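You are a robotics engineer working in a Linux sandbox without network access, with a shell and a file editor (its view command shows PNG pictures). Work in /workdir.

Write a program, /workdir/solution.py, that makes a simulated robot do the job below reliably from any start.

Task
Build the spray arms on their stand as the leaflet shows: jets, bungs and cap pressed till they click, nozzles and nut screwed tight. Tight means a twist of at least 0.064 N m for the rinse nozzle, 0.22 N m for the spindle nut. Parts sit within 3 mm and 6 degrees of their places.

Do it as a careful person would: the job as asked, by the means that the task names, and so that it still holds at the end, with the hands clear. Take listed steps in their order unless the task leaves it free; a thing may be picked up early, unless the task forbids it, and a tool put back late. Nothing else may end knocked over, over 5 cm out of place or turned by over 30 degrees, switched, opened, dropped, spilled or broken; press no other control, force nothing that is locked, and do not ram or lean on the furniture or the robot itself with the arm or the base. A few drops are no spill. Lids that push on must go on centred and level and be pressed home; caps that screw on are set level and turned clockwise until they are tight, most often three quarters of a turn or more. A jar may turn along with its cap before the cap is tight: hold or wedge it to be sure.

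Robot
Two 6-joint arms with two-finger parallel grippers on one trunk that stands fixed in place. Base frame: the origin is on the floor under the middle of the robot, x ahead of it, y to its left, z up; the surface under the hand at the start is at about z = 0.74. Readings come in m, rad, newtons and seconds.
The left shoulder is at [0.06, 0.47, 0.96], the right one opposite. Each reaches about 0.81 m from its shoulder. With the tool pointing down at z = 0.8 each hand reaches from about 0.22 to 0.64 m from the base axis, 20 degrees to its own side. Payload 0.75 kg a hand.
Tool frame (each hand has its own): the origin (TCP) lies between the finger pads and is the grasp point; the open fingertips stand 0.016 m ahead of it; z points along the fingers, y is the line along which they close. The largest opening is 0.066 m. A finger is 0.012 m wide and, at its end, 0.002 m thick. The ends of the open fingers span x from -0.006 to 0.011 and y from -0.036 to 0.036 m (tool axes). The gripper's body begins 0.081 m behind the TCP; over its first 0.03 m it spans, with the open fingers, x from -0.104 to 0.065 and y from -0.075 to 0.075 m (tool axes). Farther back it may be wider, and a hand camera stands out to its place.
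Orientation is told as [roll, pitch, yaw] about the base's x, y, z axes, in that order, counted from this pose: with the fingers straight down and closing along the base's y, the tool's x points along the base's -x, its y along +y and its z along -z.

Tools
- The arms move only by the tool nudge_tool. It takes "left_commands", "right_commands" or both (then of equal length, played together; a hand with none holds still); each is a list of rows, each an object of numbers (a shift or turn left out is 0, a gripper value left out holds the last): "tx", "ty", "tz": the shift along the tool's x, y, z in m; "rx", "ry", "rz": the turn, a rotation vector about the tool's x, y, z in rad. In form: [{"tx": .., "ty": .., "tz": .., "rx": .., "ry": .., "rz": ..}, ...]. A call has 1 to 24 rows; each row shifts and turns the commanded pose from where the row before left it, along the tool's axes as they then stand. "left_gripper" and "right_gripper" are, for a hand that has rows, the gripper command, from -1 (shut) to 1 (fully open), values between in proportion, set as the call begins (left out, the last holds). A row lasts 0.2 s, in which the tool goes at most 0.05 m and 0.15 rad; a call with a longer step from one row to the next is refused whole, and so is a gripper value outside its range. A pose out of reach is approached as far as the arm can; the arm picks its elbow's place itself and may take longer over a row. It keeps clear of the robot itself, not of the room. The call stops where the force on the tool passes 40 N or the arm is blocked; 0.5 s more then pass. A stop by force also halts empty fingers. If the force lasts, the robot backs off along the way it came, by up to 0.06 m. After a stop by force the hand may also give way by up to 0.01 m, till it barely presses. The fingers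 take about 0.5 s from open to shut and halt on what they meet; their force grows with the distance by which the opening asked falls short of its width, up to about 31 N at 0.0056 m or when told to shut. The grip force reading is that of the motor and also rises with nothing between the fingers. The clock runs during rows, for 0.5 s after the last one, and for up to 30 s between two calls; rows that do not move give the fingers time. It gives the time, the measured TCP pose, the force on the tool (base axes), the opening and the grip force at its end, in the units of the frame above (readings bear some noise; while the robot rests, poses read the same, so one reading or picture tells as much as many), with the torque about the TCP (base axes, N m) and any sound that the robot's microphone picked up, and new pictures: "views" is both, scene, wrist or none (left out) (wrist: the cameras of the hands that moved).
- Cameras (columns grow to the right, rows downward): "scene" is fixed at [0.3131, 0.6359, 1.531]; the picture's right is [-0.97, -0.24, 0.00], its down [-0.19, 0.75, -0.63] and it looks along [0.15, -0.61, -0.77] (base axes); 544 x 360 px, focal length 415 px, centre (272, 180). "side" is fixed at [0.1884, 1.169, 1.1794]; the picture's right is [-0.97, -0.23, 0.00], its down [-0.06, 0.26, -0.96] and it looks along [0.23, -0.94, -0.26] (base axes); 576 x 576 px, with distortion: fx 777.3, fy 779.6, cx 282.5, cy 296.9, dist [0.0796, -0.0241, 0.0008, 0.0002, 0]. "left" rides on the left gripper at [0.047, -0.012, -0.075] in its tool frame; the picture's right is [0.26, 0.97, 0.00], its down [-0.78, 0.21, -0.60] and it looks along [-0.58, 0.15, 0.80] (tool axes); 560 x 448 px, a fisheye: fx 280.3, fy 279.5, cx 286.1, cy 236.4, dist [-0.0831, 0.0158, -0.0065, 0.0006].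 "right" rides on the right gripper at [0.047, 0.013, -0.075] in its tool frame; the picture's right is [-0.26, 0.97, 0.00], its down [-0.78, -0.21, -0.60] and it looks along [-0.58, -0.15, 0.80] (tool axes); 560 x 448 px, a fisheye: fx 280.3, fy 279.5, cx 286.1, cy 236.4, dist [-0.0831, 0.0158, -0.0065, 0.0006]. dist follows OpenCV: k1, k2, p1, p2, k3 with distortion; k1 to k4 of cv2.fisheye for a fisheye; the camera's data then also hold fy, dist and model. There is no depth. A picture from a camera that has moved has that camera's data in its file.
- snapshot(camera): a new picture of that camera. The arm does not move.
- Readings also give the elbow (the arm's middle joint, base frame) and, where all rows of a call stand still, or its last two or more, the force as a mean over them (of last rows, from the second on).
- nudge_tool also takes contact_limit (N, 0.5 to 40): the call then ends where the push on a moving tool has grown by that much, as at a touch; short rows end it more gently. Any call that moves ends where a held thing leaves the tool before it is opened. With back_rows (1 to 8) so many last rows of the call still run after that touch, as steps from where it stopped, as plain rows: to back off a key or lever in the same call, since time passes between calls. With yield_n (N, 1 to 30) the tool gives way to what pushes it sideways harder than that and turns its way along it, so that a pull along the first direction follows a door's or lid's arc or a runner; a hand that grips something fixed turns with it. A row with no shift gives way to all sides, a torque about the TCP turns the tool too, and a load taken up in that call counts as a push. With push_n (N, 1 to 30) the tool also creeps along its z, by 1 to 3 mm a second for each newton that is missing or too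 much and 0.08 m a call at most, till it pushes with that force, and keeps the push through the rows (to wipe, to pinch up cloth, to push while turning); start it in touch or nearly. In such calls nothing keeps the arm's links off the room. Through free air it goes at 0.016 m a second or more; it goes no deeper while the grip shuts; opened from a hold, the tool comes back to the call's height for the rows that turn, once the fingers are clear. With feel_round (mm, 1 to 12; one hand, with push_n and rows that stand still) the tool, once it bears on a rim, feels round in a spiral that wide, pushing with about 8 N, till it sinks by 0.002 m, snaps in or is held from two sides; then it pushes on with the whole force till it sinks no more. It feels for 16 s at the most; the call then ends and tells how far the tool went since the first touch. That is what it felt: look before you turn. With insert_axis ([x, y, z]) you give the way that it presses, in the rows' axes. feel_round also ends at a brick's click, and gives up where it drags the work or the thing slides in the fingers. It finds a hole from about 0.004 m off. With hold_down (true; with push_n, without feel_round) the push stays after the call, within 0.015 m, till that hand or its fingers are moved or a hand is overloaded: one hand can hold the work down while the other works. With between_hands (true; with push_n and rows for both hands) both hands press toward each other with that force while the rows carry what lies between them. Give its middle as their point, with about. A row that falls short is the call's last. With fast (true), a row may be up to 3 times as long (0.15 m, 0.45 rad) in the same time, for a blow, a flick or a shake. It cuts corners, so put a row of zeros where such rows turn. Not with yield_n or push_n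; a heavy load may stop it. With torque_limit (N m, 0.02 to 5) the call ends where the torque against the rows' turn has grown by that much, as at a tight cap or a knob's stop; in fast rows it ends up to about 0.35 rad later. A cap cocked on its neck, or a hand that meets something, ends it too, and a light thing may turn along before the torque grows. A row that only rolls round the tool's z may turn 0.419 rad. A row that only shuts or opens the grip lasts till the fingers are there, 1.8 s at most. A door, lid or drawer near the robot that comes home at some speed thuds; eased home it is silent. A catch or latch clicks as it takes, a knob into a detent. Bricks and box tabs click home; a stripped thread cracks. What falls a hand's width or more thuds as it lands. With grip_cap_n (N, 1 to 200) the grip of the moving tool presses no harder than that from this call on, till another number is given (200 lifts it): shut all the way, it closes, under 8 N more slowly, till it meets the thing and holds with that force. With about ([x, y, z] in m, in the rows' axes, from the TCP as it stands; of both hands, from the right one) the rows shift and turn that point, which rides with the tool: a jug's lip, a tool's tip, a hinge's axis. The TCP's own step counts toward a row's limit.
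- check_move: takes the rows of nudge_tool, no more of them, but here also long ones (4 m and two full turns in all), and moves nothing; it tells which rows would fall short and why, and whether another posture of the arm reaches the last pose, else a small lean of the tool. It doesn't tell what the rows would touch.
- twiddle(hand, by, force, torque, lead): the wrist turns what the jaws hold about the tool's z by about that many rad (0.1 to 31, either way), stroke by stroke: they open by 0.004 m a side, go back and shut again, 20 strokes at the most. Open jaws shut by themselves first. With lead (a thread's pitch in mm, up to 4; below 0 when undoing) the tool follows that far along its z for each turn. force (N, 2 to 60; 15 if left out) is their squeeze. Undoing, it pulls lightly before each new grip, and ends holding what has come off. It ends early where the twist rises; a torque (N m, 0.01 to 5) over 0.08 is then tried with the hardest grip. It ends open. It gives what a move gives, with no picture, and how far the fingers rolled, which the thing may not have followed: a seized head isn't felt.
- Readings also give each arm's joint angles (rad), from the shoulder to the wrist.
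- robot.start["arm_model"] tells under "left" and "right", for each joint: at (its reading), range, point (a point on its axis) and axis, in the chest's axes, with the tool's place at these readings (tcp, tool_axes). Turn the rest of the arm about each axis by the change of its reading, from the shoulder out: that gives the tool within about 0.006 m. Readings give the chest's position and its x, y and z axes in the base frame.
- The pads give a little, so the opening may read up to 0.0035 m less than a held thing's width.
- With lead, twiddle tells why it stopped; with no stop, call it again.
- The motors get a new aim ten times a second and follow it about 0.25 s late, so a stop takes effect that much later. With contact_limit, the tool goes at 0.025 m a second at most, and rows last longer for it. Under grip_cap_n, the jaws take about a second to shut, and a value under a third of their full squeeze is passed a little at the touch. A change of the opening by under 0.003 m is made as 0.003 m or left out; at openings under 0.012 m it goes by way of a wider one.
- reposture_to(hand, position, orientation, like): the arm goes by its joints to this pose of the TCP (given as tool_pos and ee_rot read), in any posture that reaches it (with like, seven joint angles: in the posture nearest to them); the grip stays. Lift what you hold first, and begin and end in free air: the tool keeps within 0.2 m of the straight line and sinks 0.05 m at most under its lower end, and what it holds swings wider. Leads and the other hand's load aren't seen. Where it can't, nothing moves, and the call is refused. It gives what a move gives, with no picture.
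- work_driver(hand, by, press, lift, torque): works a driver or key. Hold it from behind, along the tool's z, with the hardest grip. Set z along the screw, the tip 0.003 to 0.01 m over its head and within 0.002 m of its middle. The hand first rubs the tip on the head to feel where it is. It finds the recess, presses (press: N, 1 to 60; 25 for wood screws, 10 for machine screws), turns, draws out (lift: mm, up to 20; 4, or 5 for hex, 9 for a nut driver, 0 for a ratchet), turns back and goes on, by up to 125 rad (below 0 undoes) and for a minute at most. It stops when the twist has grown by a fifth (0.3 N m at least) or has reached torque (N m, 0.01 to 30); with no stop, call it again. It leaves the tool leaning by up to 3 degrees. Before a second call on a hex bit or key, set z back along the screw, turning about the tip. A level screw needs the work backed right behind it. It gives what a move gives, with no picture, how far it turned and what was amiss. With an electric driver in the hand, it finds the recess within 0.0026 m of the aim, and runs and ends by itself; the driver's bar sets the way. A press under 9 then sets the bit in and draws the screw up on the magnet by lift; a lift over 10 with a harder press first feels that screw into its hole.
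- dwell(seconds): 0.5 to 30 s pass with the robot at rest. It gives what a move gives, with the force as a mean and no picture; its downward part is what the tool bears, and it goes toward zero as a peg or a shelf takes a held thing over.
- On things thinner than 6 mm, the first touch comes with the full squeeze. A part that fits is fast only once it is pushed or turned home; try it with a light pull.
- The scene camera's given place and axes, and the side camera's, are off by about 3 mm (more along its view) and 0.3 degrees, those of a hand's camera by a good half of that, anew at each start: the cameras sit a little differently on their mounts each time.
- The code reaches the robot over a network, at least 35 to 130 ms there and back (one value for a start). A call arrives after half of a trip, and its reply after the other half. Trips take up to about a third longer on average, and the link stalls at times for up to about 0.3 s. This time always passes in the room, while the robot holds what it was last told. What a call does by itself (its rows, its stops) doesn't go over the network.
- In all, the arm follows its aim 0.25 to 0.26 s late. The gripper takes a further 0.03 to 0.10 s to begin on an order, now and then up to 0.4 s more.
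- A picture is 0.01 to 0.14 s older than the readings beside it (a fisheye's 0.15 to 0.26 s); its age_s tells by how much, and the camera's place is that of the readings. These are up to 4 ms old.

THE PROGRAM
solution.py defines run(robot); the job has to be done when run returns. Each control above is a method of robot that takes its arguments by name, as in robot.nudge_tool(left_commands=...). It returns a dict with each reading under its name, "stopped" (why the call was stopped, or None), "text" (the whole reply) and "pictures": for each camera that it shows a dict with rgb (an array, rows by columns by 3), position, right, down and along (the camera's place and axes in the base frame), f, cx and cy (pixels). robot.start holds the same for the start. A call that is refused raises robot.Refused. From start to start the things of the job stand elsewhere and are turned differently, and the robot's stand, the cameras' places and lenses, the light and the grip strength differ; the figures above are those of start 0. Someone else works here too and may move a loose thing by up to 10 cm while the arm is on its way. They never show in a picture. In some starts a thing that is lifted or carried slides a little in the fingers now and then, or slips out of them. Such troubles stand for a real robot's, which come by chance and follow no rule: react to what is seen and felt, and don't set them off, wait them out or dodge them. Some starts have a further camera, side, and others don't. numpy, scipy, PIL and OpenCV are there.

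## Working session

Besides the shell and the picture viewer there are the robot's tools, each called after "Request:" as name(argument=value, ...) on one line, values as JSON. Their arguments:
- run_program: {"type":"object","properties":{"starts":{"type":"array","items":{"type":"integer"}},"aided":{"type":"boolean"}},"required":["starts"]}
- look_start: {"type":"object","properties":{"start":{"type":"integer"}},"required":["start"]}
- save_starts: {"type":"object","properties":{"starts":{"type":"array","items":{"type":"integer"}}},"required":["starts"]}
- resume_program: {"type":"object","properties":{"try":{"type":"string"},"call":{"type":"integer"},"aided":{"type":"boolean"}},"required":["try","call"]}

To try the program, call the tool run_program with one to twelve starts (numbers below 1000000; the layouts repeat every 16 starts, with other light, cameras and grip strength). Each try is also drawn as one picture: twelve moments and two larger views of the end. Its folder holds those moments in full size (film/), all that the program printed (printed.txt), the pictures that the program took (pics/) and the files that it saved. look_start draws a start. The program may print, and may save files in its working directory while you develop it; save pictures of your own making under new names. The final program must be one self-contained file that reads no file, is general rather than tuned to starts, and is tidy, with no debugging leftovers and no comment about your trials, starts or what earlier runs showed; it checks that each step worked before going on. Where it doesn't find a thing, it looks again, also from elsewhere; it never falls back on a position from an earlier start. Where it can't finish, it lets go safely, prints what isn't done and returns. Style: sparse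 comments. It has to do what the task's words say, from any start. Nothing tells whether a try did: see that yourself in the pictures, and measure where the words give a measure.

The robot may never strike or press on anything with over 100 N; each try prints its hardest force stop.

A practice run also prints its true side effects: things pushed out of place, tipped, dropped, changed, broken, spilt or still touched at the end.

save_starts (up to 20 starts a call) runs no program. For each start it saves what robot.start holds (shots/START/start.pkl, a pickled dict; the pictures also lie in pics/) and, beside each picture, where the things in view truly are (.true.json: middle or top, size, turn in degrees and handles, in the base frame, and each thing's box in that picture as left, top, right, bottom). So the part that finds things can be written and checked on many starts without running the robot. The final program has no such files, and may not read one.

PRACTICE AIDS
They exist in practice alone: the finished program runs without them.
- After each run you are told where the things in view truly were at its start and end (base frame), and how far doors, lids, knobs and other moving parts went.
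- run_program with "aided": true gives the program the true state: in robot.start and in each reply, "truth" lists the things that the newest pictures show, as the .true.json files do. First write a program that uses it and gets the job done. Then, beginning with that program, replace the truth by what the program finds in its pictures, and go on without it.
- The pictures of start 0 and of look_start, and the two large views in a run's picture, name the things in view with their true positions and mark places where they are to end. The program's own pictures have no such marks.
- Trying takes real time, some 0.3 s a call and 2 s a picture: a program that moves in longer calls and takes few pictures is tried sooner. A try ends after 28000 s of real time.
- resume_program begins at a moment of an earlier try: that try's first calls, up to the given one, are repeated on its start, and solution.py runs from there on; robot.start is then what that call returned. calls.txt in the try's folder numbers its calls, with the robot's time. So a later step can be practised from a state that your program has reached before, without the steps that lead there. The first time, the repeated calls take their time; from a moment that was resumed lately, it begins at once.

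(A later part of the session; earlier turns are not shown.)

```bash
cd /workdir && cat src/k_job.py
```

```text
class Hands:
    """Moves the arms about the table, and keeps the knowledge of it up to date."""

    def __init__(self, robot):
        self.robot, self.world = robot, World()
        self.arms = [Arm(robot, side) for side in ("left", "right")]
        self.out, self.held, self.origin, self.searches = None, None, None, 0

    def nearest(self, point):
        return self.arms[int(point[1] < 0)]

    def travel(self, arm, goal, opening=None, look=True):
        if self.out not in (None, arm):
            self.park()
        self.out = arm
        balls = hand_balls(max(opening or 0, arm.opening), self.held)
        arm.follow(way_to(self.world, arm, goal, balls), rest=2 * look, opening=opening, look=look)
        return arm.eye() if look else None

    def park(self):
        if self.out:
            self.travel(self.out, frame((0.3, 0.36 * np.sign(self.out.chain.shoulder[1]), 0.97), DOWN), look=False)
        self.out = None

    def view(self, arm, point, offset, *how, **more):
        arm = self.out if self.held else arm
        goal = outlook(self.world, arm, point, np.array(offset), *how, held=self.held, **more)
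        return self.travel(arm, goal, None if self.held else OPEN)

    def retreat(self, arm):
        """Rises till the fingers are free to open."""
        poses = raised(arm.pose, np.arange(0.02, 0.15, 0.01)[:, None])
        free = self.world.clearance(poses, hand_balls(OPEN, self.held)) > 8 * MM
        arm.follow(arm.line(poses[free.argmax() if free.any() else -1], 0.015), learn=False)

    def table_views(self, arm):
        side, twist = np.sign(arm.chain.shoulder[1]), (-1) ** self.searches
        for x, y, turned, tilt in ((0.34, 0.07, 0.7, 0), (0.56, 0.12, 0.3, 0.3), (0.55, 0.26, -0.6, 0.2),
                                   (0.53, 0.44, 0.5, 0.1), (0.35, 0.44, -0.9, 0), (0.36, 0.25, 1.0, -0.1)):
            yield self.view(arm, np.array([x, side * y, TABLE]), EZ * 0.17, turned * side * twist, tilt, high=True)

    def stand_views(self, arm):
        for distance, turned, tilt in ((0.2, 0, 0.2), (0.15, 0.9, 0.3), (0.15, -0.9, 0.3)):
            yield self.view(arm, self.world.stand.T[:3, 3] + EZ * 0.03, EZ * distance, turned, tilt, high=True)

    def seek_stand(self, eyes, sway=1.0):
        """Looks for the stand in the pictures, and then from above."""
        near = self.world.stand.T[:3, 3] if self.world.stand else np.array([0.5, 0, TABLE])
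        more = (self.view(arm, near + shift, EZ * 0.24, turned, 0.2, high=True)
                for shift, turned in ((0, 0), (-0.08 * EX, 0.8), (0.08 * EX, -0.8))
                for arm in sorted(self.arms, key=lambda arm: arm is not self.out))
        for eye in itertools.chain(eyes, more):
            stand = self.world.find_stand(eye, sway)
            if stand:
                self.world.stand = stand
                return
        raise Trouble("the stand is not to be seen")

    def survey(self):
        """Calibrates the arms and their cameras, and finds the stand, the trays and the parts."""
        world, calibration, eyes = self.world, Calibration(self.arms), []
        for arm in self.arms:
            first = arm.eye()
            arm.sync()
            arm.follow(arm.arc(frame((0.33, 0.33 * np.sign(arm.chain.shoulder[1]), 0.97), DOWN)), rest=2,
                       opening=30 * MM, look=True)
            fit_mount(arm, [first, arm.eye()])
        scene = self.robot.start["pictures"]["scene"]
        world.stand = world.find_stand(Eye(scene, camera_pose(scene)))
        if not world.stand:
            self.seek_stand([], 6.0)
        calibration.add_mark(world.stand, 8 * MM)
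        for arm in self.arms:
            seen = []
            for eye in itertools.chain(self.stand_views(arm), self.table_views(arm)):
                share = calibration.sight(eye, world.stand, 0.55)
                stand = 0 < share < 0.4 and world.find_stand(eye, 1.0 if calibration.knows(arm) else 6.0)
                if stand:
                    world.stand = stand
                    calibration.add_mark(stand, 15 * MM)
                    share = calibration.sight(eye, stand, 0.55)
                eyes.append(eye)
                seen += [(eye, world.stand)] * int(share > 0.55)
                calibration.solve(eyes)
            if not calibration.knows(arm):
                raise Trouble(f"the {arm.side} hand's camera doesn't see the stand")
            arm.gain = colour_gain(seen)
        self.park()
        world.find_trays(eyes)
        for mark in world.trays:
            calibration.add_mark(mark, 4 * MM)
            for eye in eyes:
                calibration.sight(eye, mark, 0.5)
        calibration.solve(eyes)
        world.map_table(eyes)
        world.find_parts(eyes)

    def search(self, kind):
        """Looks the whole table over again, from other sides than the last time."""
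        world = self.world
        self.searches += 1
        world.phantoms = world.phantoms if self.searches % 3 else []
        eyes = [eye for arm in sorted(self.arms, key=lambda arm: arm is not self.out)
                for eye in itertools.chain(self.stand_views(arm), self.table_views(arm))]
        self.locate(eyes[9], 6 * MM)
        world.find_trays(eyes)
        world.find_parts(eyes)

    def inspect(self, part):
        point = part.middle
        arm = self.nearest(point)
        distance = 0.17 if part.kind.length else 0.09
        self.world.find_again([self.view(arm, point, EZ * distance, turned) for turned in (-0.7, 0.7)], part)

    def locate(self, eye, shift=2 * MM, without=None):
        """The fit of the stand in the picture; None if it had to be sought elsewhere."""
        covers = [(self.held.kind.shape, inv(eye.arm.mount) @ self.held.T)] if self.held else []
        for shift in (shift, shift + 8 * MM):
            fit = self.world.fit_stand(eye, self.world.stand.T, shift, 1.0, covers, without)
            if fit.share > 0.55 and fit.count > 40:
                self.world.stand = Thing(STAND, fit.T)
                return fit
        self.seek_stand([])

    def approach(self, arm, pose, opening=None):
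        """Goes to the pose, which is given on the stand, and returns the stand's fit as seen from there."""
        local = inv(self.world.stand.T) @ pose
        for _ in range(3):
            goal = self.world.stand.T @ local
            if arm.chain.slack(arm.joints(goal)) < 0.01:
                break
            eye = self.travel(arm, goal, opening)
            if self.held:
                self.check_held(eye)
            fit = self.locate(eye)
            if fit and norm(gap(self.world.stand.T @ local, goal)[:3]) < 8 * MM:
                return fit
        raise Trouble("the stand is not where it was")

    def check_held(self, eye):
        """Measures how the part lies in the fingers."""
        kind, camera = self.held.kind, inv(eye.arm.mount)
        part = inv(frame(PAD)) @ self.held.T

        def fitted(spread):
            fit = Fit([Sight(eye, kind.shape, lambda x: camera @ moved(frame(PAD), x) @ part)], spread).search().refine()
            return fit.share, moved(frame(PAD), fit.x) @ part

        share, T = fitted((2 * MM, 0.7 * MM, 2 * MM, 0.015, 0.06, 0.015))
        if share < 0.7:
            share, T = max((share + 0.08, T), fitted((5 * MM, 0.7 * MM, 5 * MM, 0.04, 0.3, 0.04)), key=lambda f: f[0])
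        if share < 0.38:
            raise Trouble(f"the {kind.name} is not in the fingers as it should be")
        self.held = Thing(kind, T)

    def pick(self, arm, station, grip):
        """Takes up the part, unless it turns out to lie otherwise than was thought."""
        world, part = self.world, station.thing
        kind, choice = part.kind, station.choice[self.arms.index(arm), grip]
        width, above = span(kind, grip), raised(station.tools[choice], HOVER)
        wide = [min(width + more, OPEN) for more in (3 * PLAY, 2 * PLAY)]
        wide = [w for w in wide if world.clearance(above[None], hand_balls(w), part)[0] > 4 * MM] + [width + PLAY]
        eye = self.travel(arm, above, wide[0])
        world.shade(eye)
        lean = (0.02, 0.02, 0.02) if kind.length else (0.05, 0.05, 0.08 if part.lying else 0.001)
        fit = fit_in([eye], kind, part.T, (2 * MM, 2 * MM, MM) + lean, 1200)
        seen = Thing(kind, fit.T).rested()
        if fit.share < (0.45 if part.trust == 2 else 0.62) or fit.count < 15:
            part.trust = 0
            return False
        tool = grasps(seen)[0][choice]
        arm.follow(arm.line(tool, 0.008), opening=width + PLAY)
        arm.settle(PAD, apply(tool, PAD), (MM, MM), 4)
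        world.loose.remove(part)
        self.held, self.origin = Thing(kind, inv(arm.pose) @ seen.T), seen
        self.held.T[1, 3] -= self.held.middle[1]
        arm.grip(width - kind.squeeze)
        if not self.holding(arm) or arm.opening > width + 3 * MM:
            raise Trouble(f"the fingers missed the {kind.name}")
        arm.weight = kind.weight
        arm.follow(arm.line(raised(arm.pose, 30 * MM), 0.008), rest=2, look=True)
        self.check_held(arm.eye())
        return True

    def holding(self, arm):
        kind = self.held.kind
        return arm.opening > span(kind, grip_of(self.held.T[:3, 2])) - 0.75 * kind.squeeze

    def release(self, arm):
        arm.grip(min(max(arm.opening, 5 * MM) + PLAY + 1.5 * MM, OPEN))
        self.held, arm.weight = None, 0.0
        self.retreat(arm)

    def set_down(self, arm, stations):
        """Puts the held part on the station that suits the grip best."""
        k, grip = self.arms.index(arm), grip_of(self.held.T[:3, 2])
        station = min(stations, key=lambda s: s.toll[k, grip], default=None)
        if not station or station.toll[k, grip] == np.inf:
            return False
        tool, kind = station.tools[station.way_in[k, grip]].copy(), self.held.kind
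        self.check_held(self.travel(arm, raised(tool, 25 * MM)))
        part = Thing(kind, tool @ self.held.T)
        tool[:2, 3] += (station.thing.middle - part.middle)[:2]
        tool[2, 3] += max(station.thing.bottom - part.bottom, -1.5 * MM)
        arm.follow(arm.line(tool, 0.006))
        arm.settle(PAD, apply(tool, PAD), (3 * MM, MM), 2)
        self.world.loose.append(Thing(kind, station.thing.T, 0))
        self.release(arm)
        return True

    def recover(self):
        """Frees the hand after a mishap."""
        arm, world = self.out, self.world
        if not arm:
            return
        arm.sync()
        if self.held and self.holding(arm):
            self.retreat(arm)
            kind = self.held.kind
            stations = [Station(world, self.arms, self.origin)] if kind.length else stopovers(world, self.arms, kind)
            if self.set_down(arm, stations):
                return
            self.travel(arm, raised(self.origin.T @ inv(self.held.T), 2 * MM), look=False)
        if self.held:
            part = Thing(self.held.kind, arm.pose @ self.held.T, 0)
            part.T[2, 3] += world.floor(part.middle) - part.bottom
            world.loose.append(part)
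        self.release(arm)


class Job(Hands):
    """Builds the spray arms."""

    def haul(self):
        """Draws the stand into good reach."""
        world = self.world
        first_heading = heading(world.stand.T[:3, 0])
        for _ in range(4):
            plan = best_haul(world, self.arms, first_heading)
            if not plan:
                return
            arm, first, last = plan
            local, shift = inv(world.stand.T) @ first, apply(last, PAD) - apply(first, PAD)
            tool = self.approach(arm, raised(first, 45 * MM), 32 * MM).frames[None] @ local
            arm.follow(arm.line(tool, 0.01))
            arm.settle(PAD, apply(tool, PAD), (2 * MM, 2 * MM), 2)
            arm.grip(0)
            try:
                if arm.opening > 7 * MM:
                    self.pull(arm, shift, turn_of(last[:3, :3] @ first[:3, :3].T))
            finally:
                moved_by = arm.pose @ inv(tool) @ world.stand.T
                world.stand = Thing(STAND, flat(*moved_by[:2, 3], TABLE, heading(moved_by[:3, 0])))
            arm.grip(30 * MM)
            self.retreat(arm)
            self.locate(self.view(arm, world.stand.T[:3, 3], EZ * 0.16, high=True), 8 * MM)

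    def pull(self, arm, shift, turned):
        end, R, force = apply(arm.pose, PAD) + shift, arm.pose[:3, :3], 8.0
        for _ in range(14):
            here = apply(arm.pose, PAD)
            left, way = norm((end - here)[:2]), unit((end - here) * (1, 1, 0))
            if left < 6 * MM:
                break
            step = min(left, 25 * MM)
            share = np.clip(1 - (left - step) / norm(shift), 0, 1)
            q = arm.line(tool_at(end - way * (left - step), turn(turned * share) @ R, PAD))[-1]
            arm.lead_to(q + arm.lead(q) + arm.give(q, way * force + EZ * 2, PAD), (0.3, 0.6, 1))
            force = np.clip(force + 150 * (step - (apply(arm.pose, PAD) - here) @ way), 3, 14)
        arm.follow([arm.q] * 2, learn=False)

    def place(self, arm, goal):
        """Puts the held part in its hole or on the spindle."""
        world, kind = self.world, goal.kind
        for attempt in range(3):
            yaws = np.arange(2) * np.pi if kind.length else YAWS
            tools = world.pose(goal) @ frame(R=spin(2, yaws)) @ inv(self.held.T)
            cost = ease(world, arm, tools, kind.width + PLAY, lift=goal.entry + 12 * MM)
            if cost.min() == np.inf:
                raise Trouble(f"the {kind.name} can't be brought to its place in this grip")
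            cost += 0.05 * np.abs(arm.joints(tools) - arm.q).max(1) + 0.03 * attempt * np.cos(yaws)
            fit = self.approach(arm, raised(tools[cost.argmin()], goal.entry + 12 * MM))
            arm.sounds = ""
            if self.insert(arm, goal, fit.frames[goal.carrier] @ goal.local, attempt > 0):
                goal.filled, goal.proud, self.held = True, kind.loose, None
                if kind.click:
                    self.press(arm, goal, PAD)
                self.release(arm)
                return self.examine(arm, goal)
        raise Trouble(f"the {kind.name} would not go on")

    def insert(self, arm, goal, seat, feel):
        """Lowers the part to its seat in stages, and tells whether it got there."""
        kind, tip, part = goal.kind, self.held.T[:3, 3], arm.pose @ self.held.T
        R = turn_between(part[:3, 2], seat[:3, 2]) @ part[:3, :3]
        if kind.length:
            R = spin(2, wrap(heading(seat[:3, 0]) - heading(R[:, 0]), np.pi)) @ R

        def go(height, speed, **more):
            arm.follow(arm.line(frame(apply(seat, EZ * height), R) @ inv(self.held.T), speed), **more)

        def below(height):
            return apply(inv(seat) @ arm.pose, tip)[2] < height

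        go(goal.entry + 5 * MM, 0.004)
        arm.settle(tip, apply(seat, EZ * (goal.entry + 5 * MM)), (0.6 * MM if goal.carrier else MM, 1.5 * MM), 4)
        lips = [goal.entry] + ([] if goal.carrier else [SPINDLE_STEP - goal.local[2, 3]])
        stages = [(max(lip - 8 * MM, kind.loose - 2 * MM), lip - 2.5 * MM) for lip in lips if lip > kind.loose + 3 * MM]
        for k, (aim, passed) in enumerate(stages + [(kind.loose - 2 * MM, kind.loose + 3 * MM)]):
            if k == 0:
                arm.creep(tip, apply(seat, EZ * aim) * EZ - apply(arm.pose, tip) * EZ, 3)
            elif not below(kind.loose + MM):
                go(aim, 0.008, learn=False)
            if not below(passed) and (feel or k):
                arm.feel_down()
            if not below(passed):
                go(goal.entry + 12 * MM, 0.008, learn=False)
                return False
        return True

    def press(self, arm, goal, point):
        rest = arm.aim
        try:
            for share in (0.65, 0.95, 1.2, 1.45, 1.7):
                if "snap" not in arm.sounds:
                    arm.lead_to(rest + arm.give(arm.q, -EZ * share * goal.kind.click, point), (0.5, 1, 1))
        finally:
            goal.done = "snap" in arm.sounds
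            goal.proud *= not goal.done
        arm.lead_to(rest, (0.7, 1))

    def press_again(self, goal):
        """Presses on the part's top with the fingers shut."""
        world, kind = self.world, goal.kind
        yaw, tilt = grid(YAWS, TILTS)
        tips = np.c_[3.4 + 5 * np.clip(tilt / 0.15, -1, 1), 0 * tilt, 0 * tilt + 15.7] * MM
        tools = tool_at(apply(world.pose(goal), EZ * (kind.height + 4 * MM)), attitude(yaw, tilt), tips)
        costs = np.array([ease(world, arm, tools, 0) for arm in self.arms])
        k, best = np.unravel_index(costs.argmin(), costs.shape)
        if costs[k, best] == np.inf:
            raise Trouble(f"no hand can press the {kind.name}")
        arm, tip = self.arms[k], tips[best]
        seat = self.approach(arm, raised(tools[best], 25 * MM), 30 * MM).frames[goal.carrier] @ goal.local
        top = apply(seat, EZ * (kind.height + kind.loose + 4 * MM))
        arm.grip(0)
        arm.follow(arm.line(tool_at(top, tools[best][:3, :3], tip), 0.006))
        arm.settle(tip, top, (0.8 * MM, 1.5 * MM), 4)
        arm.sounds = ""
        arm.creep(tip, -EZ * 6 * MM, 2)
        self.press(arm, goal, tip)
        self.retreat(arm)
        goal.presses += 1
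        self.examine(arm, goal)

    def screw(self, goal):
        """Turns the part clockwise, stroke by stroke, till the fingers have twice slipped at more than its torque."""
        kind, part = goal.kind, self.world.seated(goal)
        arm, tilt, first, last = best_stroke(self.world, self.arms, part, self.out)
        yaws = np.linspace(first, last, int((first - last) / (0.26 - 0.12 * abs(tilt))) + 2)
        height = (pad_points(part, np.array([tilt]))[0] - part.T[:3, 3])[2]
        opening, needed = kind.width + 1.4 * PLAY, 2 * np.pi * goal.proud / kind.pitch
        above = tool_at(apply(part.T, EZ * (height + 25 * MM)), attitude(first, tilt), PAD)
        seat = self.approach(arm, above, opening).frames[goal.carrier] @ goal.local
        turned, slips, at = 0.0, 0, 0
        while slips < (2 if turned > 0.6 * needed else 4) and turned < 1.3 * needed + 12:
            point = apply(seat, EZ * (height + max(needed - turned, 0) * kind.pitch / (2 * np.pi)))
            tools = tool_at(point, attitude(yaws, tilt), PAD)
            path = list(np.unwrap(arm.joints(tools), axis=0))
            arm.follow(path[at - 1::-1] if at else arm.line(tools[0], 0.008), fast=bool(at), learn=not at)
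            arm.settle(PAD, point, (1.5 * MM, 1.5 * MM), 2)
            arm.grip(kind.width - kind.squeeze)
            if not kind.width - 4 * MM < arm.opening < kind.width + 2 * MM:
                raise Trouble(f"the fingers missed the {kind.name}")
            at, tight = 0, False
            while at < len(path) - 1 and not tight:
                piece = path[at + 1:at + (4 if slips else 7)]
                arm.follow(piece, rest=1, learn=False, fast=True, push=2.5)
                at, turned = at + len(piece), turned + len(piece) * (yaws[0] - yaws[1])
                tight = arm.twist() > 1.4 * kind.tight * np.cos(tilt)
            slips = slips + 1 if tight else 0
            arm.grip(opening)
        goal.proud, goal.done = max(needed - turned, 0) * kind.pitch / (2 * np.pi), slips >= 2
        self.retreat(arm)
        self.examine(arm, goal)

    def examine(self, arm, goal):
        """Checks from the side that the part is in its place, and how high it sits."""
        world, kind, best = self.world, goal.kind, (0.0, None)
        point = world.seated(goal).middle
        facing = wrap(heading(-arm.pose[:3, 0]) - heading(point - arm.chain.shoulder))
        for turned in (facing, facing + 1.3, facing - 1.3):
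            eye = self.view(arm, point, np.array([-0.06, 0, 0.04]) * (1.5 if kind.length else 1), turned, 0.1)
            stand = self.locate(eye, without=goal)
            if not stand:
                continue
            seat = inv(eye.T) @ stand.frames[goal.carrier] @ goal.local

            def pose(x):
                return moved(frame(EZ * goal.proud), x)

            sight = Sight(eye, kind.shape, lambda x: seat @ pose(x), lambda x: stand.covers)
            fit = Fit([sight], (0.4 * MM, 0.4 * MM, 2.5 * MM, 0.02, 0.02, 0.015)).search().refine()
            best = max(best, (fit.share * (fit.count > 25), pose(fit.x)), key=lambda found: found[0])
            if best[0] > 0.62:
                break
        share, T = best
        goal.filled = share > 0.5 and T[2, 3] < kind.loose + 3.5 * MM
        goal.proud = max(T[2, 3], 0) if goal.filled else 0.0
        if kind.click or kind.tight:
            sure = goal.done or (goal.presses > 1 and goal.proud < 0.6 * kind.loose)
            goal.done = goal.filled and sure and goal.proud < (1.6 if kind.tight else 2.5) * MM
        else:
            goal.done = goal.filled
        if not goal.filled:
            part = Thing(kind, world.pose(goal) @ T) if share > 0.5 else Thing(kind, raised(world.pose(goal), 0), 0)
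            world.loose.append(part)
        if goal.done:
            goal.proud = 0.0

    def advance(self, step):
        """Does the next thing that this step of the leaflet needs."""
        world, kind = self.world, step[0].kind
        for goal in step:
            if goal.filled and not goal.done:
                return self.screw(goal) if kind.tight else self.press_again(goal)
        parts = [part for part in world.loose if part.kind is kind]
        for part in parts:
            if not part.trust:
                return self.inspect(part)
        move = next_move(world, self.arms, parts, [goal for goal in step if not goal.filled]) if parts else None
        if not move:
            return self.search(kind)
        arm, station, grip, where = move
        if not self.pick(arm, station, grip):
            return None
        if isinstance(where, Goal):
            return self.place(arm, where)
        if not self.set_down(arm, [where]):
            raise Trouble(f"the {kind.name} can't be set down in this grip")

    def attempt(self, action, *arguments):
        try:
            action(*arguments)
            return True
        except (Trouble, self.robot.Refused) as trouble:
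            print(trouble)
        for _ in range(3):
            try:
                self.recover()
                break
            except (Trouble, self.robot.Refused) as trouble:
                print(trouble)
        return False

    def build(self):
        if not any(self.attempt(self.survey) for _ in range(2)):
            return
        any(self.attempt(self.haul) for _ in range(3))
        for step in self.world.steps:
            for _ in range(12 + 8 * len(step)):
                if not all(goal.done for goal in step):
                    self.attempt(self.advance, step)
            if not all(goal.done for goal in step):
                return


def run(robot):
    job = Job(robot)
    job.build()
    job.attempt(job.park)
    undone = [goal.kind.name for goal in job.world.goals if not goal.done]
    print("Not done: " + ", ".join(undone) if undone else "The spray arms are built.")
```

```bash
cd /workdir && cat src/j_plan.py src/i_world.py
```

```text
PAD = np.array([3.4, 0, 12.2]) * MM
OPEN, PLAY, HOVER = 66 * MM, 8 * MM, 35 * MM
YAWS, TILTS = np.arange(-180, 180, 10) * DEG, np.arange(-60, 61, 5) * DEG
PITCHES = 72
REGRIP = 3.0


def ease(world, arm, T, opening, without=None, lift=HOVER):
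    """What speaks against each of the tool poses: its lean, and a lack of room or of reach."""
    q = arm.joints(T)
    slack = np.minimum(arm.chain.slack(q), arm.chain.slack(arm.joints(raised(T, lift))))
    cost, able = np.full(len(T), np.inf), slack > 0.04
    room = world.clearance(T[able], hand_balls(opening), without) / (1.5 * MM)
    cost[able] = (np.where(room > -1, 3 * np.exp(-np.maximum(room, -1)), np.inf) + 0.03 / slack[able]
                  + 2 * np.arccos(np.clip(-T[able, 2, 2], -1, 1)) ** 2 + 0.02 * q[able, 5] ** 2)
    return cost


def way_to(world, arm, goal, balls):
    """Joint positions that lead up, across and down to the pose, no higher than is needed."""
    ways = []
    for level in np.arange(min(arm.pose[2, 3], goal[2, 3]), 1.06, 0.02):
        up, over = (raised(T, max(level - T[2, 3], 0)) for T in (arm.pose, goal))
        rise = arm.line(up, 0.035) if level > arm.pose[2, 3] + MM else []
        across = arm.arc(over, start=(rise or [arm.q])[-1])
        poses = np.array([arm.pose_at(q) for q in np.linspace((rise or [arm.q])[-1], across[-1], 2 * len(across) + 2)])
        room = world.clearance(poses, balls).min() - 0.6 * MM * len(across)
        ways.append((room, rise + across + (arm.line(goal, 0.025, across[-1]) if level > goal[2, 3] + MM else [])))
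        if room > 9 * MM:
            break
    return max(ways, key=lambda way: way[0])[1] if ways else arm.arc(goal)


def outlook(world, arm, point, offset, turned=0.0, tilt=0.1, high=False, held=None):
    """A free tool pose in which the point lies about at the offset, turned so far from facing away from the shoulder."""
    yaw, lean, scale = grid(np.arange(-3, 3.1, 0.1), np.arange(-0.5, 0.9, 0.05), (1, 1.3, 1.7, 2.3))
    R = attitude(heading(point - arm.chain.shoulder) + turned + yaw, lean)
    T = tool_at(point, R, np.outer(scale, offset))
    able = (arm.chain.slack(arm.joints(T)) > 0.12) & (((T[:, 2, 3] > 0.885) & (T[:, 0, 3] < 0.55)) | (not high))
    T = T[able][np.argsort((yaw ** 2 + 4 * (lean - tilt) ** 2 + 3 * (scale - 1))[able])]
    for first in range(0, len(T), 200):
        some = T[first:first + 200]
        free = some[world.clearance(some, hand_balls(OPEN, held)) > 12 * MM]
        if len(free):
            return free[0]
    raise Trouble("there is no place to look from")


def grip_of(axis):
    """Numbers the ways of holding a part, by its axis in the tool's frame. The last two hold it by its ends."""
    pitch = np.round(np.arctan2(-axis[..., 0], -axis[..., 2]) * PITCHES / (2 * np.pi)).astype(int) % PITCHES
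    return np.where(np.abs(axis[..., 1]) > 0.7, PITCHES + (axis[..., 1] > 0), pitch)


def span(kind, grip):
    return kind.height if grip >= PITCHES else kind.width


def pad_points(thing, tilt):
    """Where the pads take hold of the thing, with the fingertips clear of what it rests on."""
    point = np.tile(apply(thing.T, EZ * thing.kind.hold), (len(tilt), 1))
    support = thing.bottom + thing.kind.stem * (thing.T[2, 2] > 0.6)
    point[:, 2] = np.maximum(point[:, 2], support + (1.8 + 3.5 * np.cos(tilt) + 5 * np.abs(np.sin(tilt))) * MM)
    return point


def grasps(thing):
    """The tool poses that can hold the thing, and their grips' numbers."""
    if thing.lying:
        yaws = heading(thing.T[:3, 2]) + np.arange(4) * np.pi / 2
    else:
        yaws = heading(thing.T[:3, 0]) + np.arange(2) * np.pi if thing.kind.length else YAWS
    yaw, tilt = grid(yaws, TILTS)
    R = turn_between(thing.level_axis, thing.T[:3, 2]) @ attitude(yaw, tilt)
    grips, point = grip_of(thing.T[:3, 2] @ R), pad_points(thing, tilt)
    point[grips >= PITCHES, :2] = thing.middle[:2]
    return tool_at(point, R, PAD), grips


class Station:
    """A pose in which a part rests, with each arm's best grasp of it there for each grip."""

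    def __init__(self, world, arms, thing, lift=HOVER):
        self.thing, (self.tools, grips) = thing, grasps(thing)
        self.cost, self.choice = np.full((2, PITCHES + 2), np.inf), np.zeros((2, PITCHES + 2), int)
        for k, arm in enumerate(arms):
            cost = np.full(len(grips), np.inf)
            for some in filter(np.any, (grips < PITCHES, grips >= PITCHES)):
                cost[some] = ease(world, arm, self.tools[some], span(thing.kind, grips[some][0]) + PLAY, thing, lift)
            order = np.argsort(-cost)
            self.cost[k, grips[order]], self.choice[k, grips[order]] = cost[order], order
        self.toll, self.way_in = self.cost.copy(), self.choice.copy()
        # a part may be laid down a little aslant
        for shift in (-3, -2, -1, 1, 2, 3) * bool(thing.lying):
            near = np.r_[np.roll(np.arange(PITCHES), shift), PITCHES, PITCHES + 1]
            better = self.cost[:, near] + 0.1 * shift ** 2 < self.toll
            self.toll[better] = self.cost[:, near][better] + 0.1 * shift ** 2
            self.way_in[better] = self.choice[:, near][better]


def legs(starts, ends):
    """The cost of taking a part from each station to each other, and the number of the best arm and grip for that."""
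    total = np.array([s.cost.ravel() for s in starts])[:, None] + np.array([s.toll.ravel() for s in ends])
    return total.min(2), total.argmin(2)


def stopovers(world, arms, kind):
    """Stations on free spots, where a round part can be set down to be taken anew."""
    P = sheet(np.arange(0.24, 0.62, 0.008), np.arange(-0.5, 0.5, 0.008), TABLE).reshape(-1, 3)
    P[:, 2], columns = world.floor(P), world.columns()
    apart = beside(columns, P)
    room = np.where(columns[:, 4] > 50 * MM, np.abs(apart), apart).min(1)
    room = np.minimum(room, world.lookup(world.inland, P) - 20 * MM) - kind.width / 2
    worth = 5 * np.minimum(room, 35 * MM) - 10 * (room < 10 * MM) + 0.04 * (P[:, 2] > TABLE)
    stations = []
    for x, y in ((0.38, 0.38), (0.4, 0.24), (0.3, 0.1), (0.3, -0.1), (0.4, -0.24), (0.38, -0.38)):
        k = (worth - np.hypot(P[:, 0] - x, P[:, 1] - y)).argmax()
        for R, height in postures(kind):
            if R[2, 2] > -0.5 and worth[k] > 0:
                stations.append(Station(world, arms, Thing(kind, frame(P[k] + EZ * height, R) @ inv(kind.middle), 0)))
                stations[-1].toll += 1.5 * (kind.stem > 0 and R[2, 2] > 0.5) + 20 * max(35 * MM - room[k], 0)
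    return stations


def next_move(world, arms, parts, goals):
    """The arm, the part's station, the grip, and the goal or else the stopover to which to take it."""
    kind = goals[0].kind
    starts = [Station(world, arms, part) for part in parts]
    ends = [Station(world, arms, Thing(kind, world.pose(goal)), goal.entry + 12 * MM) for goal in goals]
    cost, how = legs(starts, ends)
    via = np.full(cost.shape, -1)
    if not kind.length and cost[linear_sum_assignment(np.minimum(cost, 99))].max() > REGRIP + 2:
        stops = stopovers(world, arms, kind)
        if stops:
            onward, between, (there, first) = legs(stops, ends)[0], legs(stops, stops)[0], legs(starts, stops)
            for _ in range(2):
                onward = np.minimum(onward, (between[:, :, None] + REGRIP + onward).min(1))
            total = there[:, :, None] + REGRIP + onward
            via = np.where(total.min(1) < cost, total.argmin(1), -1)
            cost, how = np.minimum(cost, total.min(1)), np.where(via < 0, how, np.take_along_axis(first, via, 1))
    pair = min(zip(*linear_sum_assignment(np.minimum(cost, 99))), key=lambda pair: cost[pair])
    if cost[pair] == np.inf:
        return None
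    k, grip = divmod(how[pair], PITCHES + 2)
    return arms[k], starts[pair[0]], grip, goals[pair[1]] if via[pair] < 0 else stops[via[pair]]


def best_stroke(world, arms, thing, at_hand):
    """The arm, the tool's tilt, and the first and last heading of the stroke that turns the thing best."""
    options = []
    for arm in arms:
        for tilt in TILTS[np.abs(TILTS) < 0.9]:
            T = tool_at(pad_points(thing, np.array([tilt])), attitude(YAWS, tilt), PAD)
            q = arm.joints(T)
            good = (ease(world, arm, T, thing.kind.width + 1.4 * PLAY) < 2 * tilt ** 2 + 1.3) & (q[:, 4] > 0.4)
            linked = np.tile(good & np.roll(good, -1) & (np.abs(np.roll(q, -1, 0) - q).max(1) < 0.45), 2)
            for run, in ndimage.find_objects(ndimage.label(linked)[0]):
                length = (run.stop - run.start) * 10 * DEG
                low = YAWS[run.start % len(YAWS)]
                options.append(((1 + 3 / length) * (1 + 2 * tilt ** 2) - 0.2 * (arm is at_hand), arm, tilt, low + length, low))
    if not options:
        raise Trouble(f"no hand can turn the {thing.kind.name}")
    return min(options, key=lambda option: option[0])[1:]


def strain(world, arms, S):
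    """How far the tools would have to lean to build on the stand, at each of its poses S."""
    total = 0
    for goal in world.goals:
        kind, T = goal.kind, S @ inv(world.stand.T) @ world.pose(goal)
        parts = [part.middle for part in world.loose if part.kind is kind] or [world.stand.middle]
        offs = [(T[..., :3, 3] - arm.chain.shoulder) * (1, 1, 0) for arm in arms]
        leans = np.maximum(norm(offs, axis=-1) - 0.565, 0) / 0.21
        if kind.length:
            leans = leans / np.maximum(np.abs((unit(np.array(offs)) * T[..., :3, 0]).sum(-1)), 0.25)
        lean = leans[int(np.mean(parts, 0)[1] < 0)]
        total = total + np.minimum(lean ** 2 + 20 * np.maximum(lean - 0.62, 0) ** 2, 1.5 + 3 * leans.min(0) ** 2)
        total = total + 3 * (kind.pitch > 0) * leans.min(0) ** 2 + 0.15 * ramp(world.lookup(world.inland, T[..., 3]), 0.01, -0.02)
    return total


def stand_room(world, S):
    """For poses of the stand: the plate's least gap to the things around, and to the loose parts alone."""
    side = np.linspace(-1, 1, 9)[:-1]
    rim = np.vstack([np.c_[side, np.ones(8), 0 * side] @ spin(2, k * np.pi / 2) for k in range(4)]) * STAND.width / 2
    P = np.float32(rim @ S[..., :3, :3].swapaxes(-1, -2) + S[..., None, :3, 3])
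    room = np.minimum(world.lookup(world.inland, P) + 20 * MM, world.lookup(world.leeway, P)).min(-1)
    parts = np.ones(S.shape[:-2])
    for thing in world.trays + world.loose:
        if beside(world.stand.columns()[:1], thing.middle)[0] > 0:
            apart = beside(thing.columns()[:1], P).min((-2, -1))
            room = np.minimum(room, apart)
            parts = parts if thing in world.trays else np.minimum(parts, apart)
    return room, parts


def best_haul(world, arms, first_heading):
    """The arm, and the first and last tool pose of the pull on a cradle that helps most; None if none helps."""
    def worth(S):
        room, parts = stand_room(world, S)
        return room, strain(world, arms, S) + 30 * np.maximum(35 * MM - parts, 0)

    start, options = world.stand.T, []
    room, now = worth(start)
    shifts = np.stack(grid(np.arange(-0.18, 0.07, 0.012), np.arange(-0.12, 0.121, 0.012), [0]), 1)
    for k in range(4):
        handle = along(k * np.pi / 2) * 89.25 * MM + EZ * (55 if k % 2 else 22) * MM
        yaws, poses = np.full(len(shifts), heading(start[:3, 0])), []
        for share in np.arange(1, 7) / 6:
            # the stand trails its handle
            yaws = yaws + np.cross(spin(2, yaws) @ handle, shifts / 6)[:, 2] / 0.0275
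            poses.append(tool_at(apply(start, handle) + shifts * share, spin(2, yaws), handle))
        rooms, costs = worth(np.array(poses))
        free = (rooms.min(0) > min(room - 2 * MM, 8 * MM)) & (rooms[-1] > min(room, 8 * MM))
        free &= np.abs(wrap(yaws - first_heading, np.pi)) < 24 * DEG
        cost = np.where(free, costs[-1] + 2 * norm(shifts, axis=1) + 1.5 * np.abs(yaws - heading(start[:3, 0])), np.inf)
        grasp = tool_at(handle, attitude(*grid((k + np.array([-1, 1])) * np.pi / 2, TILTS[5:-5])), PAD)
        for arm in arms:
            first = ease(world, arm, start @ grasp, 30 * MM)
            last = poses[-1][:, None] @ grasp
            q = arm.joints(last)
            able = (arm.chain.slack(q) > 0.08) & (np.abs(q - arm.joints(start @ grasp)).max(-1) < 1.5)
            total = np.where(able, cost[:, None] + 0.3 * first, np.inf)
            i, j = np.unravel_index(total.argmin(), total.shape)
            options.append((total[i, j], arm, start @ grasp[j], last[i, j]))
    best = min(options, key=lambda option: option[0])
    return best[1:] if best[0] < now - 0.25 else None
class Goal:
    """A part's place on the stand: on the spindle, or in a hole of the bar that is its carrier."""

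    def __init__(self, kind, z, yaw=0.0, x=0, carrier=None):
        self.kind, self.carrier = kind, carrier
        self.local = flat(x * MM, 0, z * MM, yaw)
        self.entry = kind.stem if carrier else SPINDLE - z * MM
        self.filled, self.done, self.proud, self.presses = False, False, 0.0, 0


def leaflet():
    wide, narrow = Goal(WIDE, 32), Goal(NARROW, 70, np.pi / 2)
    return [[Goal(RING, 24)], [wide],
            [Goal(JET, 10, x=k * x, carrier=wide) for x in (40, 72, 104) for k in (-1, 1)],
            [Goal(BUNG, 10, x=k * 136, carrier=wide) for k in (-1, 1)],
            [Goal(SPACER, 50)], [narrow],
            [Goal(NOZZLE, 6, x=k * x, carrier=narrow) for x in (58, 118) for k in (-1, 1)],
            [Goal(RING, 84)], [Goal(NUT, 92)], [Goal(CAP, 111)]]


def hand_balls(opening, held=None):
    """Balls (x, y, z, radius in the tool's frame) that enclose the fingers, the gripper's body and what is held."""
    finger = [(x, side * (y + opening / 2 / MM), z, r) for side in (-1, 1) for z, y, r, xs in (
        (14.6, 1.1, 1.1, (-0.5, 3.4, 7.3)), (10, 2.4, 2.3, (-1.5, 3.3, 8)), (3, 4.4, 3.5, (-3, 2.5, 8)),
        (-6, 7, 5, (-5, 1.5, 8)), (-18, 10.5, 7.5, (-8, 0.5, 9)), (-34, 14.5, 10, (-13, -1, 11)),
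        (-52, 15, 11, (-18, -1, 16)), (-70, 15, 11, (-18, -1, 16))) for x in xs]
    body = [(x, y, -91, 14) for x in np.linspace(-96, 57, 8) for y in np.linspace(-67, 67, 7)]
    balls = np.array(finger + body + [(47, -12, -80, 14), (47, 12, -80, 14), (0, 0, -150, 60), (0, 0, -200, 60)]) * MM
    if held:
        kind = held.kind
        xs = np.linspace(-0.5, 0.5, 15 if kind.length else 1) * kind.length
        centres = apply(held.T, np.outer(xs, EX) + EZ * kind.height / 2)
        balls = np.vstack([balls, np.c_[centres, 0.55 * max(kind.width, kind.height) + 0.1 * np.abs(xs)]])
    return balls


class World:
    """What is known of the table and the things on it."""

    CELL = 4 * MM
    XS, YS = np.arange(0.1, 0.95, CELL), np.arange(-0.75, 0.75, CELL)

    def __init__(self):
        self.stand, self.trays, self.loose, self.phantoms = None, [], [], []
        self.steps = leaflet()
        self.goals = [goal for step in self.steps for goal in step]
        self.inland = self.leeway = np.ones((len(self.XS), len(self.YS)), np.float32)

    def pose(self, goal):
        return (self.pose(goal.carrier) if goal.carrier else self.stand.T) @ goal.local

    def seated(self, goal):
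        return Thing(goal.kind, raised(self.pose(goal), goal.proud))

    def columns(self, without=None):
        things = [self.stand] + self.trays + [self.seated(g) for g in self.goals if g.filled] + self.loose
        return np.vstack([np.zeros((0, 7))] + [t.columns() for t in things if t and t is not without])

    def floor(self, P, kind=None):
        """The height of the table, tray or plate, or of a ring's peg."""
        columns = np.vstack([thing.columns() for thing in [self.stand] + self.trays])
        broad = (columns[:, 4] > 50 * MM) | ((columns[:, 5] == 13 * MM) & (kind is RING))
        return np.where(beside(columns[broad], P) < 0, columns[broad, 6], TABLE).max(-1)

    def lookup(self, chart, P):
        i, j = (np.clip(np.round((P[..., k] - v[0]) / self.CELL), 0, len(v) - 1).astype(int)
                for k, v in enumerate((self.XS, self.YS)))
        return chart[i, j]

    def map_table(self, eyes):
        """Charts how far each spot lies from the end of the bare table, and from what stands on its far side."""
        P = sheet(self.XS, self.YS, TABLE)
        (wood,), seen = chart(eyes, P, ["wood"])
        ours = beside(np.vstack([t.columns()[:1] for t in [self.stand] + self.trays]), P).min(-1) < 8 * MM
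        other = ndimage.binary_opening(np.pad(((wood < 0.55) | (seen < 0.003)) & ~ours, 6, "edge"), np.ones((11, 11)))
        other = other[6:-6, 6:-6]
        tall = other & (P[..., 0] > 0.58) & (np.abs(P[..., 1]) < 0.4) | (P[..., 0] > 0.9)
        self.inland, self.leeway = ((ndimage.distance_transform_edt(~m) - ndimage.distance_transform_edt(m)) * self.CELL
                                    for m in (other, tall))

    def clearance(self, T, balls, without=None):
        """The least gap between the balls, at each of the tool poses, and anything else."""
        C = (balls[:, :3] @ T[:, :3, :3].transpose(0, 2, 1) + T[:, None, :3, 3] + EZ * 2 * MM).astype(np.float32)
        radius, height = np.broadcast_to(np.float32(balls[:, 3]), C.shape[:2]), C[..., 2] - TABLE
        gaps = np.minimum(height, self.lookup(self.leeway, C) + 0.3 * height + 10 * MM) - radius
        columns = self.columns(without)
        for column in columns[beside(columns, T[:, :3, 3]).min(0, initial=1) < 0.25]:
            near = C[..., 2] - radius < column[6] + 25 * MM
            P = C[near]
            gaps[near] = np.minimum(gaps[near], outside(beside(column[None], P)[:, 0], P[:, 2] - column[6]) - radius[near])
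        return gaps.min(1)

    def shade(self, eye):
        """Masks the fingers, and all that stands higher than a loose part."""
        solids = eye.arm.fingers(eye.opening)
        for x, y, yaw, a, b, r, top in self.columns():
            if top > TABLE + 33 * MM:
                corners = np.stack(grid((-a - r, a + r), (-b - r, b + r), (TABLE + 25 * MM, top)), 1)
                C = apply(inv(eye.T) @ flat(x, y, 0, yaw), corners)
                solids += [C] * int(C[:, 2].min() > 5 * MM)
        eye.mask(solids)

    def fit_stand(self, eye, T, shift, sway=1.0, covers=(), without=None):
        """Fits the stand, with what is built on it, near the pose T. It may be off by shift, the camera by sway.

        The fit's frames are the poses of the stand and the bars as the arm finds them in its present posture.
        """
        filled = [g for g in self.goals if g.filled and g is not without]
        bars = [g for g in filled if g.kind.length]
        shapes = [kind.shape.with_parts((g.kind.shape, g.local[:3, 3] + EZ * g.proud) for g in filled
                                        if g.carrier is carrier and g not in bars)
                  for carrier, kind in [(None, STAND)] + [(g, g.kind) for g in bars]]

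        def pose(x, k):
            S = inv(moved(eye.T, x[:6])) @ T @ flat(x[6], x[7], 0, x[8])
            return S @ bars[k - 1].local @ flat(*x[5 + 4 * k:9 + 4 * k]) if k else S

        def others(x, k):
            return [(shape, pose(x, i)) for i, shape in enumerate(shapes) if i != k] + list(covers)

        sights = [Sight(eye, shape, lambda x, k=k: pose(x, k), lambda x, k=k: others(x, k)) for k, shape in enumerate(shapes)]
        spread = [2 * MM * sway] * 3 + [0.008 * sway] * 3 + [shift, shift, 6 * shift]
        fit = Fit(sights, spread + [0.5 * MM, 0.5 * MM, 1.2 * MM, 0.012] * len(bars)).search().refine()
        fit.T = T @ flat(fit.x[6], fit.x[7], 0, fit.x[8])
        fit.frames = {carrier: eye.T @ pose(fit.x, k) for k, carrier in enumerate([None] + bars)}
        fit.covers = others(fit.x, None)
        return fit

    def find_stand(self, eye, sway=1.0):
        """Its pose anywhere in the picture, turned the way nearest to how it last stood."""
        last = heading(self.stand.T[:3, 0]) if self.stand else 0.0
        fits = [self.fit_stand(eye, flat(*T[:3, 3], last + wrap(heading(T[:3, 0]) + k * np.pi / 2 - last, np.pi)),
                               5 * MM, sway) for T in plate_places([eye], STAND, 3) for k in (0, 1)]
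        fit = max(fits, key=lambda fit: fit.share * (fit.count > 100))
        return Thing(STAND, fit.T) if fit.share > 0.62 and fit.count > 100 else None

    def find_trays(self, eyes):
        def collars(views, kind, T):
            fit = fit_in(views, kind, T, (MM, MM, MM, 0.002, 0.002, 0.005), 600)
            return np.concatenate([s.hit[s.weight == 0.6] for s in fit.sights] + [[0]]).mean(), kind, fit.T

        found = []
        for T in plate_places(eyes, TRAY, 5):
            views = best_views(eyes, T[:3, 3], 3)
            rim = fit_in(views, TRAY, T, (4 * MM, 4 * MM, 2 * MM, 0.005, 0.005, 0.03))
            if rim.share > 0.72 and rim.count > 130 and all(norm(rim.T[:3, 3] - f[0][2][:3, 3]) > 0.15 for f in found):
                found.append([max((collars(views, kind, rim.T @ frame(R=spin(2, a))) for a in (0, np.pi)),
                                  key=lambda c: c[0]) for kind in TRAYS])
            if len(found) == 2:
                break
        best = max(([f[k] for f, k in zip(found, order)] for order in ((0, 1), (1, 0))), key=lambda c: sum(t[0] for t in c))
        if len(best) >= len(self.trays):
            self.trays = [Thing(kind, flat(*T[:2, 3], TABLE, heading(T[:3, 0]))) for _, kind, T in best]

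    def find_bar(self, eyes, kind):
        fits = [fit_in(best_views(eyes, T[:3, 3], 3), kind, raised(T, self.floor(T[:3, 3]) - TABLE),
                       (4 * MM, 4 * MM, 2 * MM, 0.02, 0.02, 0.03)) for T in plate_places(eyes, kind, 3)]
        fit = max(fits, key=lambda fit: fit.share * (fit.count > 150))
        return [Thing(kind, fit.T)] if fit.share > 0.75 and fit.count > 150 else []

    def find_round(self, eyes, kind, P, like, count):
        """Up to so many more parts of the kind on the sheet P; the doubtful ones come last."""
        allowed, found = self.lookup(self.inland, P) > 5 * MM, []
        for column in self.columns():
            if column[6] > TABLE + 17.5 * MM:
                allowed &= beside(column[None], np.float32(P))[..., 0] > 2 * MM
        charts = [lambda z=z: circle_scores(eyes, P + EZ * z * MM, kind) for z in {SPACER: [7], RING: [5, -5]}.get(kind, [])]
        for score in (make() for make in charts + [lambda: blob_scores(like, kind.width / 2 / (P[1, 0, 0] - P[0, 0, 0]))]):
            for p in peaks(score * allowed, 7, count + 4):
                sure = [part for _, part in found if part.trust]
                views = best_views(eyes, P[p], 3)
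                if len(sure) == count:
                    return sure
                if score[p] < 0.15 or not views or any(
                        norm((P[p] - t.middle)[:2]) < 0.45 * t.kind.width for t in sure + self.mistakes(kind)):
                    continue
                fit = identify(views, kind, P[p], self.floor(P[p], kind))
                part = Thing(kind, fit.T, int(credible(fit, kind))).rested()
                rivals = [t for _, t in found] + [t for t in self.loose if t.kind is kind]
                if credible(fit, kind, 0.15) and all(norm(part.middle - t.middle) > 0.7 * kind.width for t in rivals):
                    found.append((fit.score + part.trust, part))
        return [part for _, part in sorted(found, key=lambda f: -f[0])][:count]

    def mistakes(self, kind):
        return [thing for thing in self.phantoms if thing.kind is kind]

    def wanted(self, kind):
        return sum(g.kind is kind and not g.filled for g in self.goals)

    def find_parts(self, eyes):
        """Lists the loose parts anew."""
        self.loose = []
        for eye in eyes:
            self.shade(eye)
        for kind in (WIDE, NARROW):
            self.loose += self.find_bar(eyes, kind) if self.wanted(kind) else []
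        P = sheet(np.arange(0.2, 0.8, 1.5 * MM), np.arange(-0.62, 0.56, 1.5 * MM), TABLE + 14 * MM)
        kinds = [kind for kind in (JET, NOZZLE, CAP, NUT, BUNG, RING, SPACER) if self.wanted(kind)]
        for kind, like in zip(kinds, chart(eyes, P, [kind.colour for kind in kinds])[0]):
            self.loose += self.find_round(eyes, kind, P, like, self.wanted(kind))

    def find_again(self, eyes, part):
        """Replaces a loose part by what the pictures show at or near its place."""
        kind, (x, y, _) = part.kind, part.middle
        self.loose.remove(part)
        for eye in eyes:
            self.shade(eye)
        if kind.length:
            found = self.find_bar(eyes, kind)
        else:
            fit = identify(eyes, kind, part.middle, self.floor(part.middle, kind), part.T[:3, 2])
            found = [Thing(kind, fit.T).rested()]
            if not credible(fit, kind, 0.08) or any(norm(found[0].middle - t.middle) < 0.7 * kind.width for t in self.loose):
                steps = np.arange(-0.13, 0.13, 1.5 * MM)
                P = sheet(x + steps, y + steps, TABLE + 14 * MM)
                found = [t for t in self.find_round(eyes, kind, P, chart(eyes, P, [kind.colour])[0][0], 1) if t.trust]
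        self.loose += [Thing(kind, t.T, 2) for t in found]
        self.phantoms += [] if found else [part]


def credible(fit, kind, mercy=0.0):
    return fit.count > 25 and fit.share > 0.68 - mercy and fit.cover > (-0.4 if kind is SPACER else 0.15) - 2 * mercy
```

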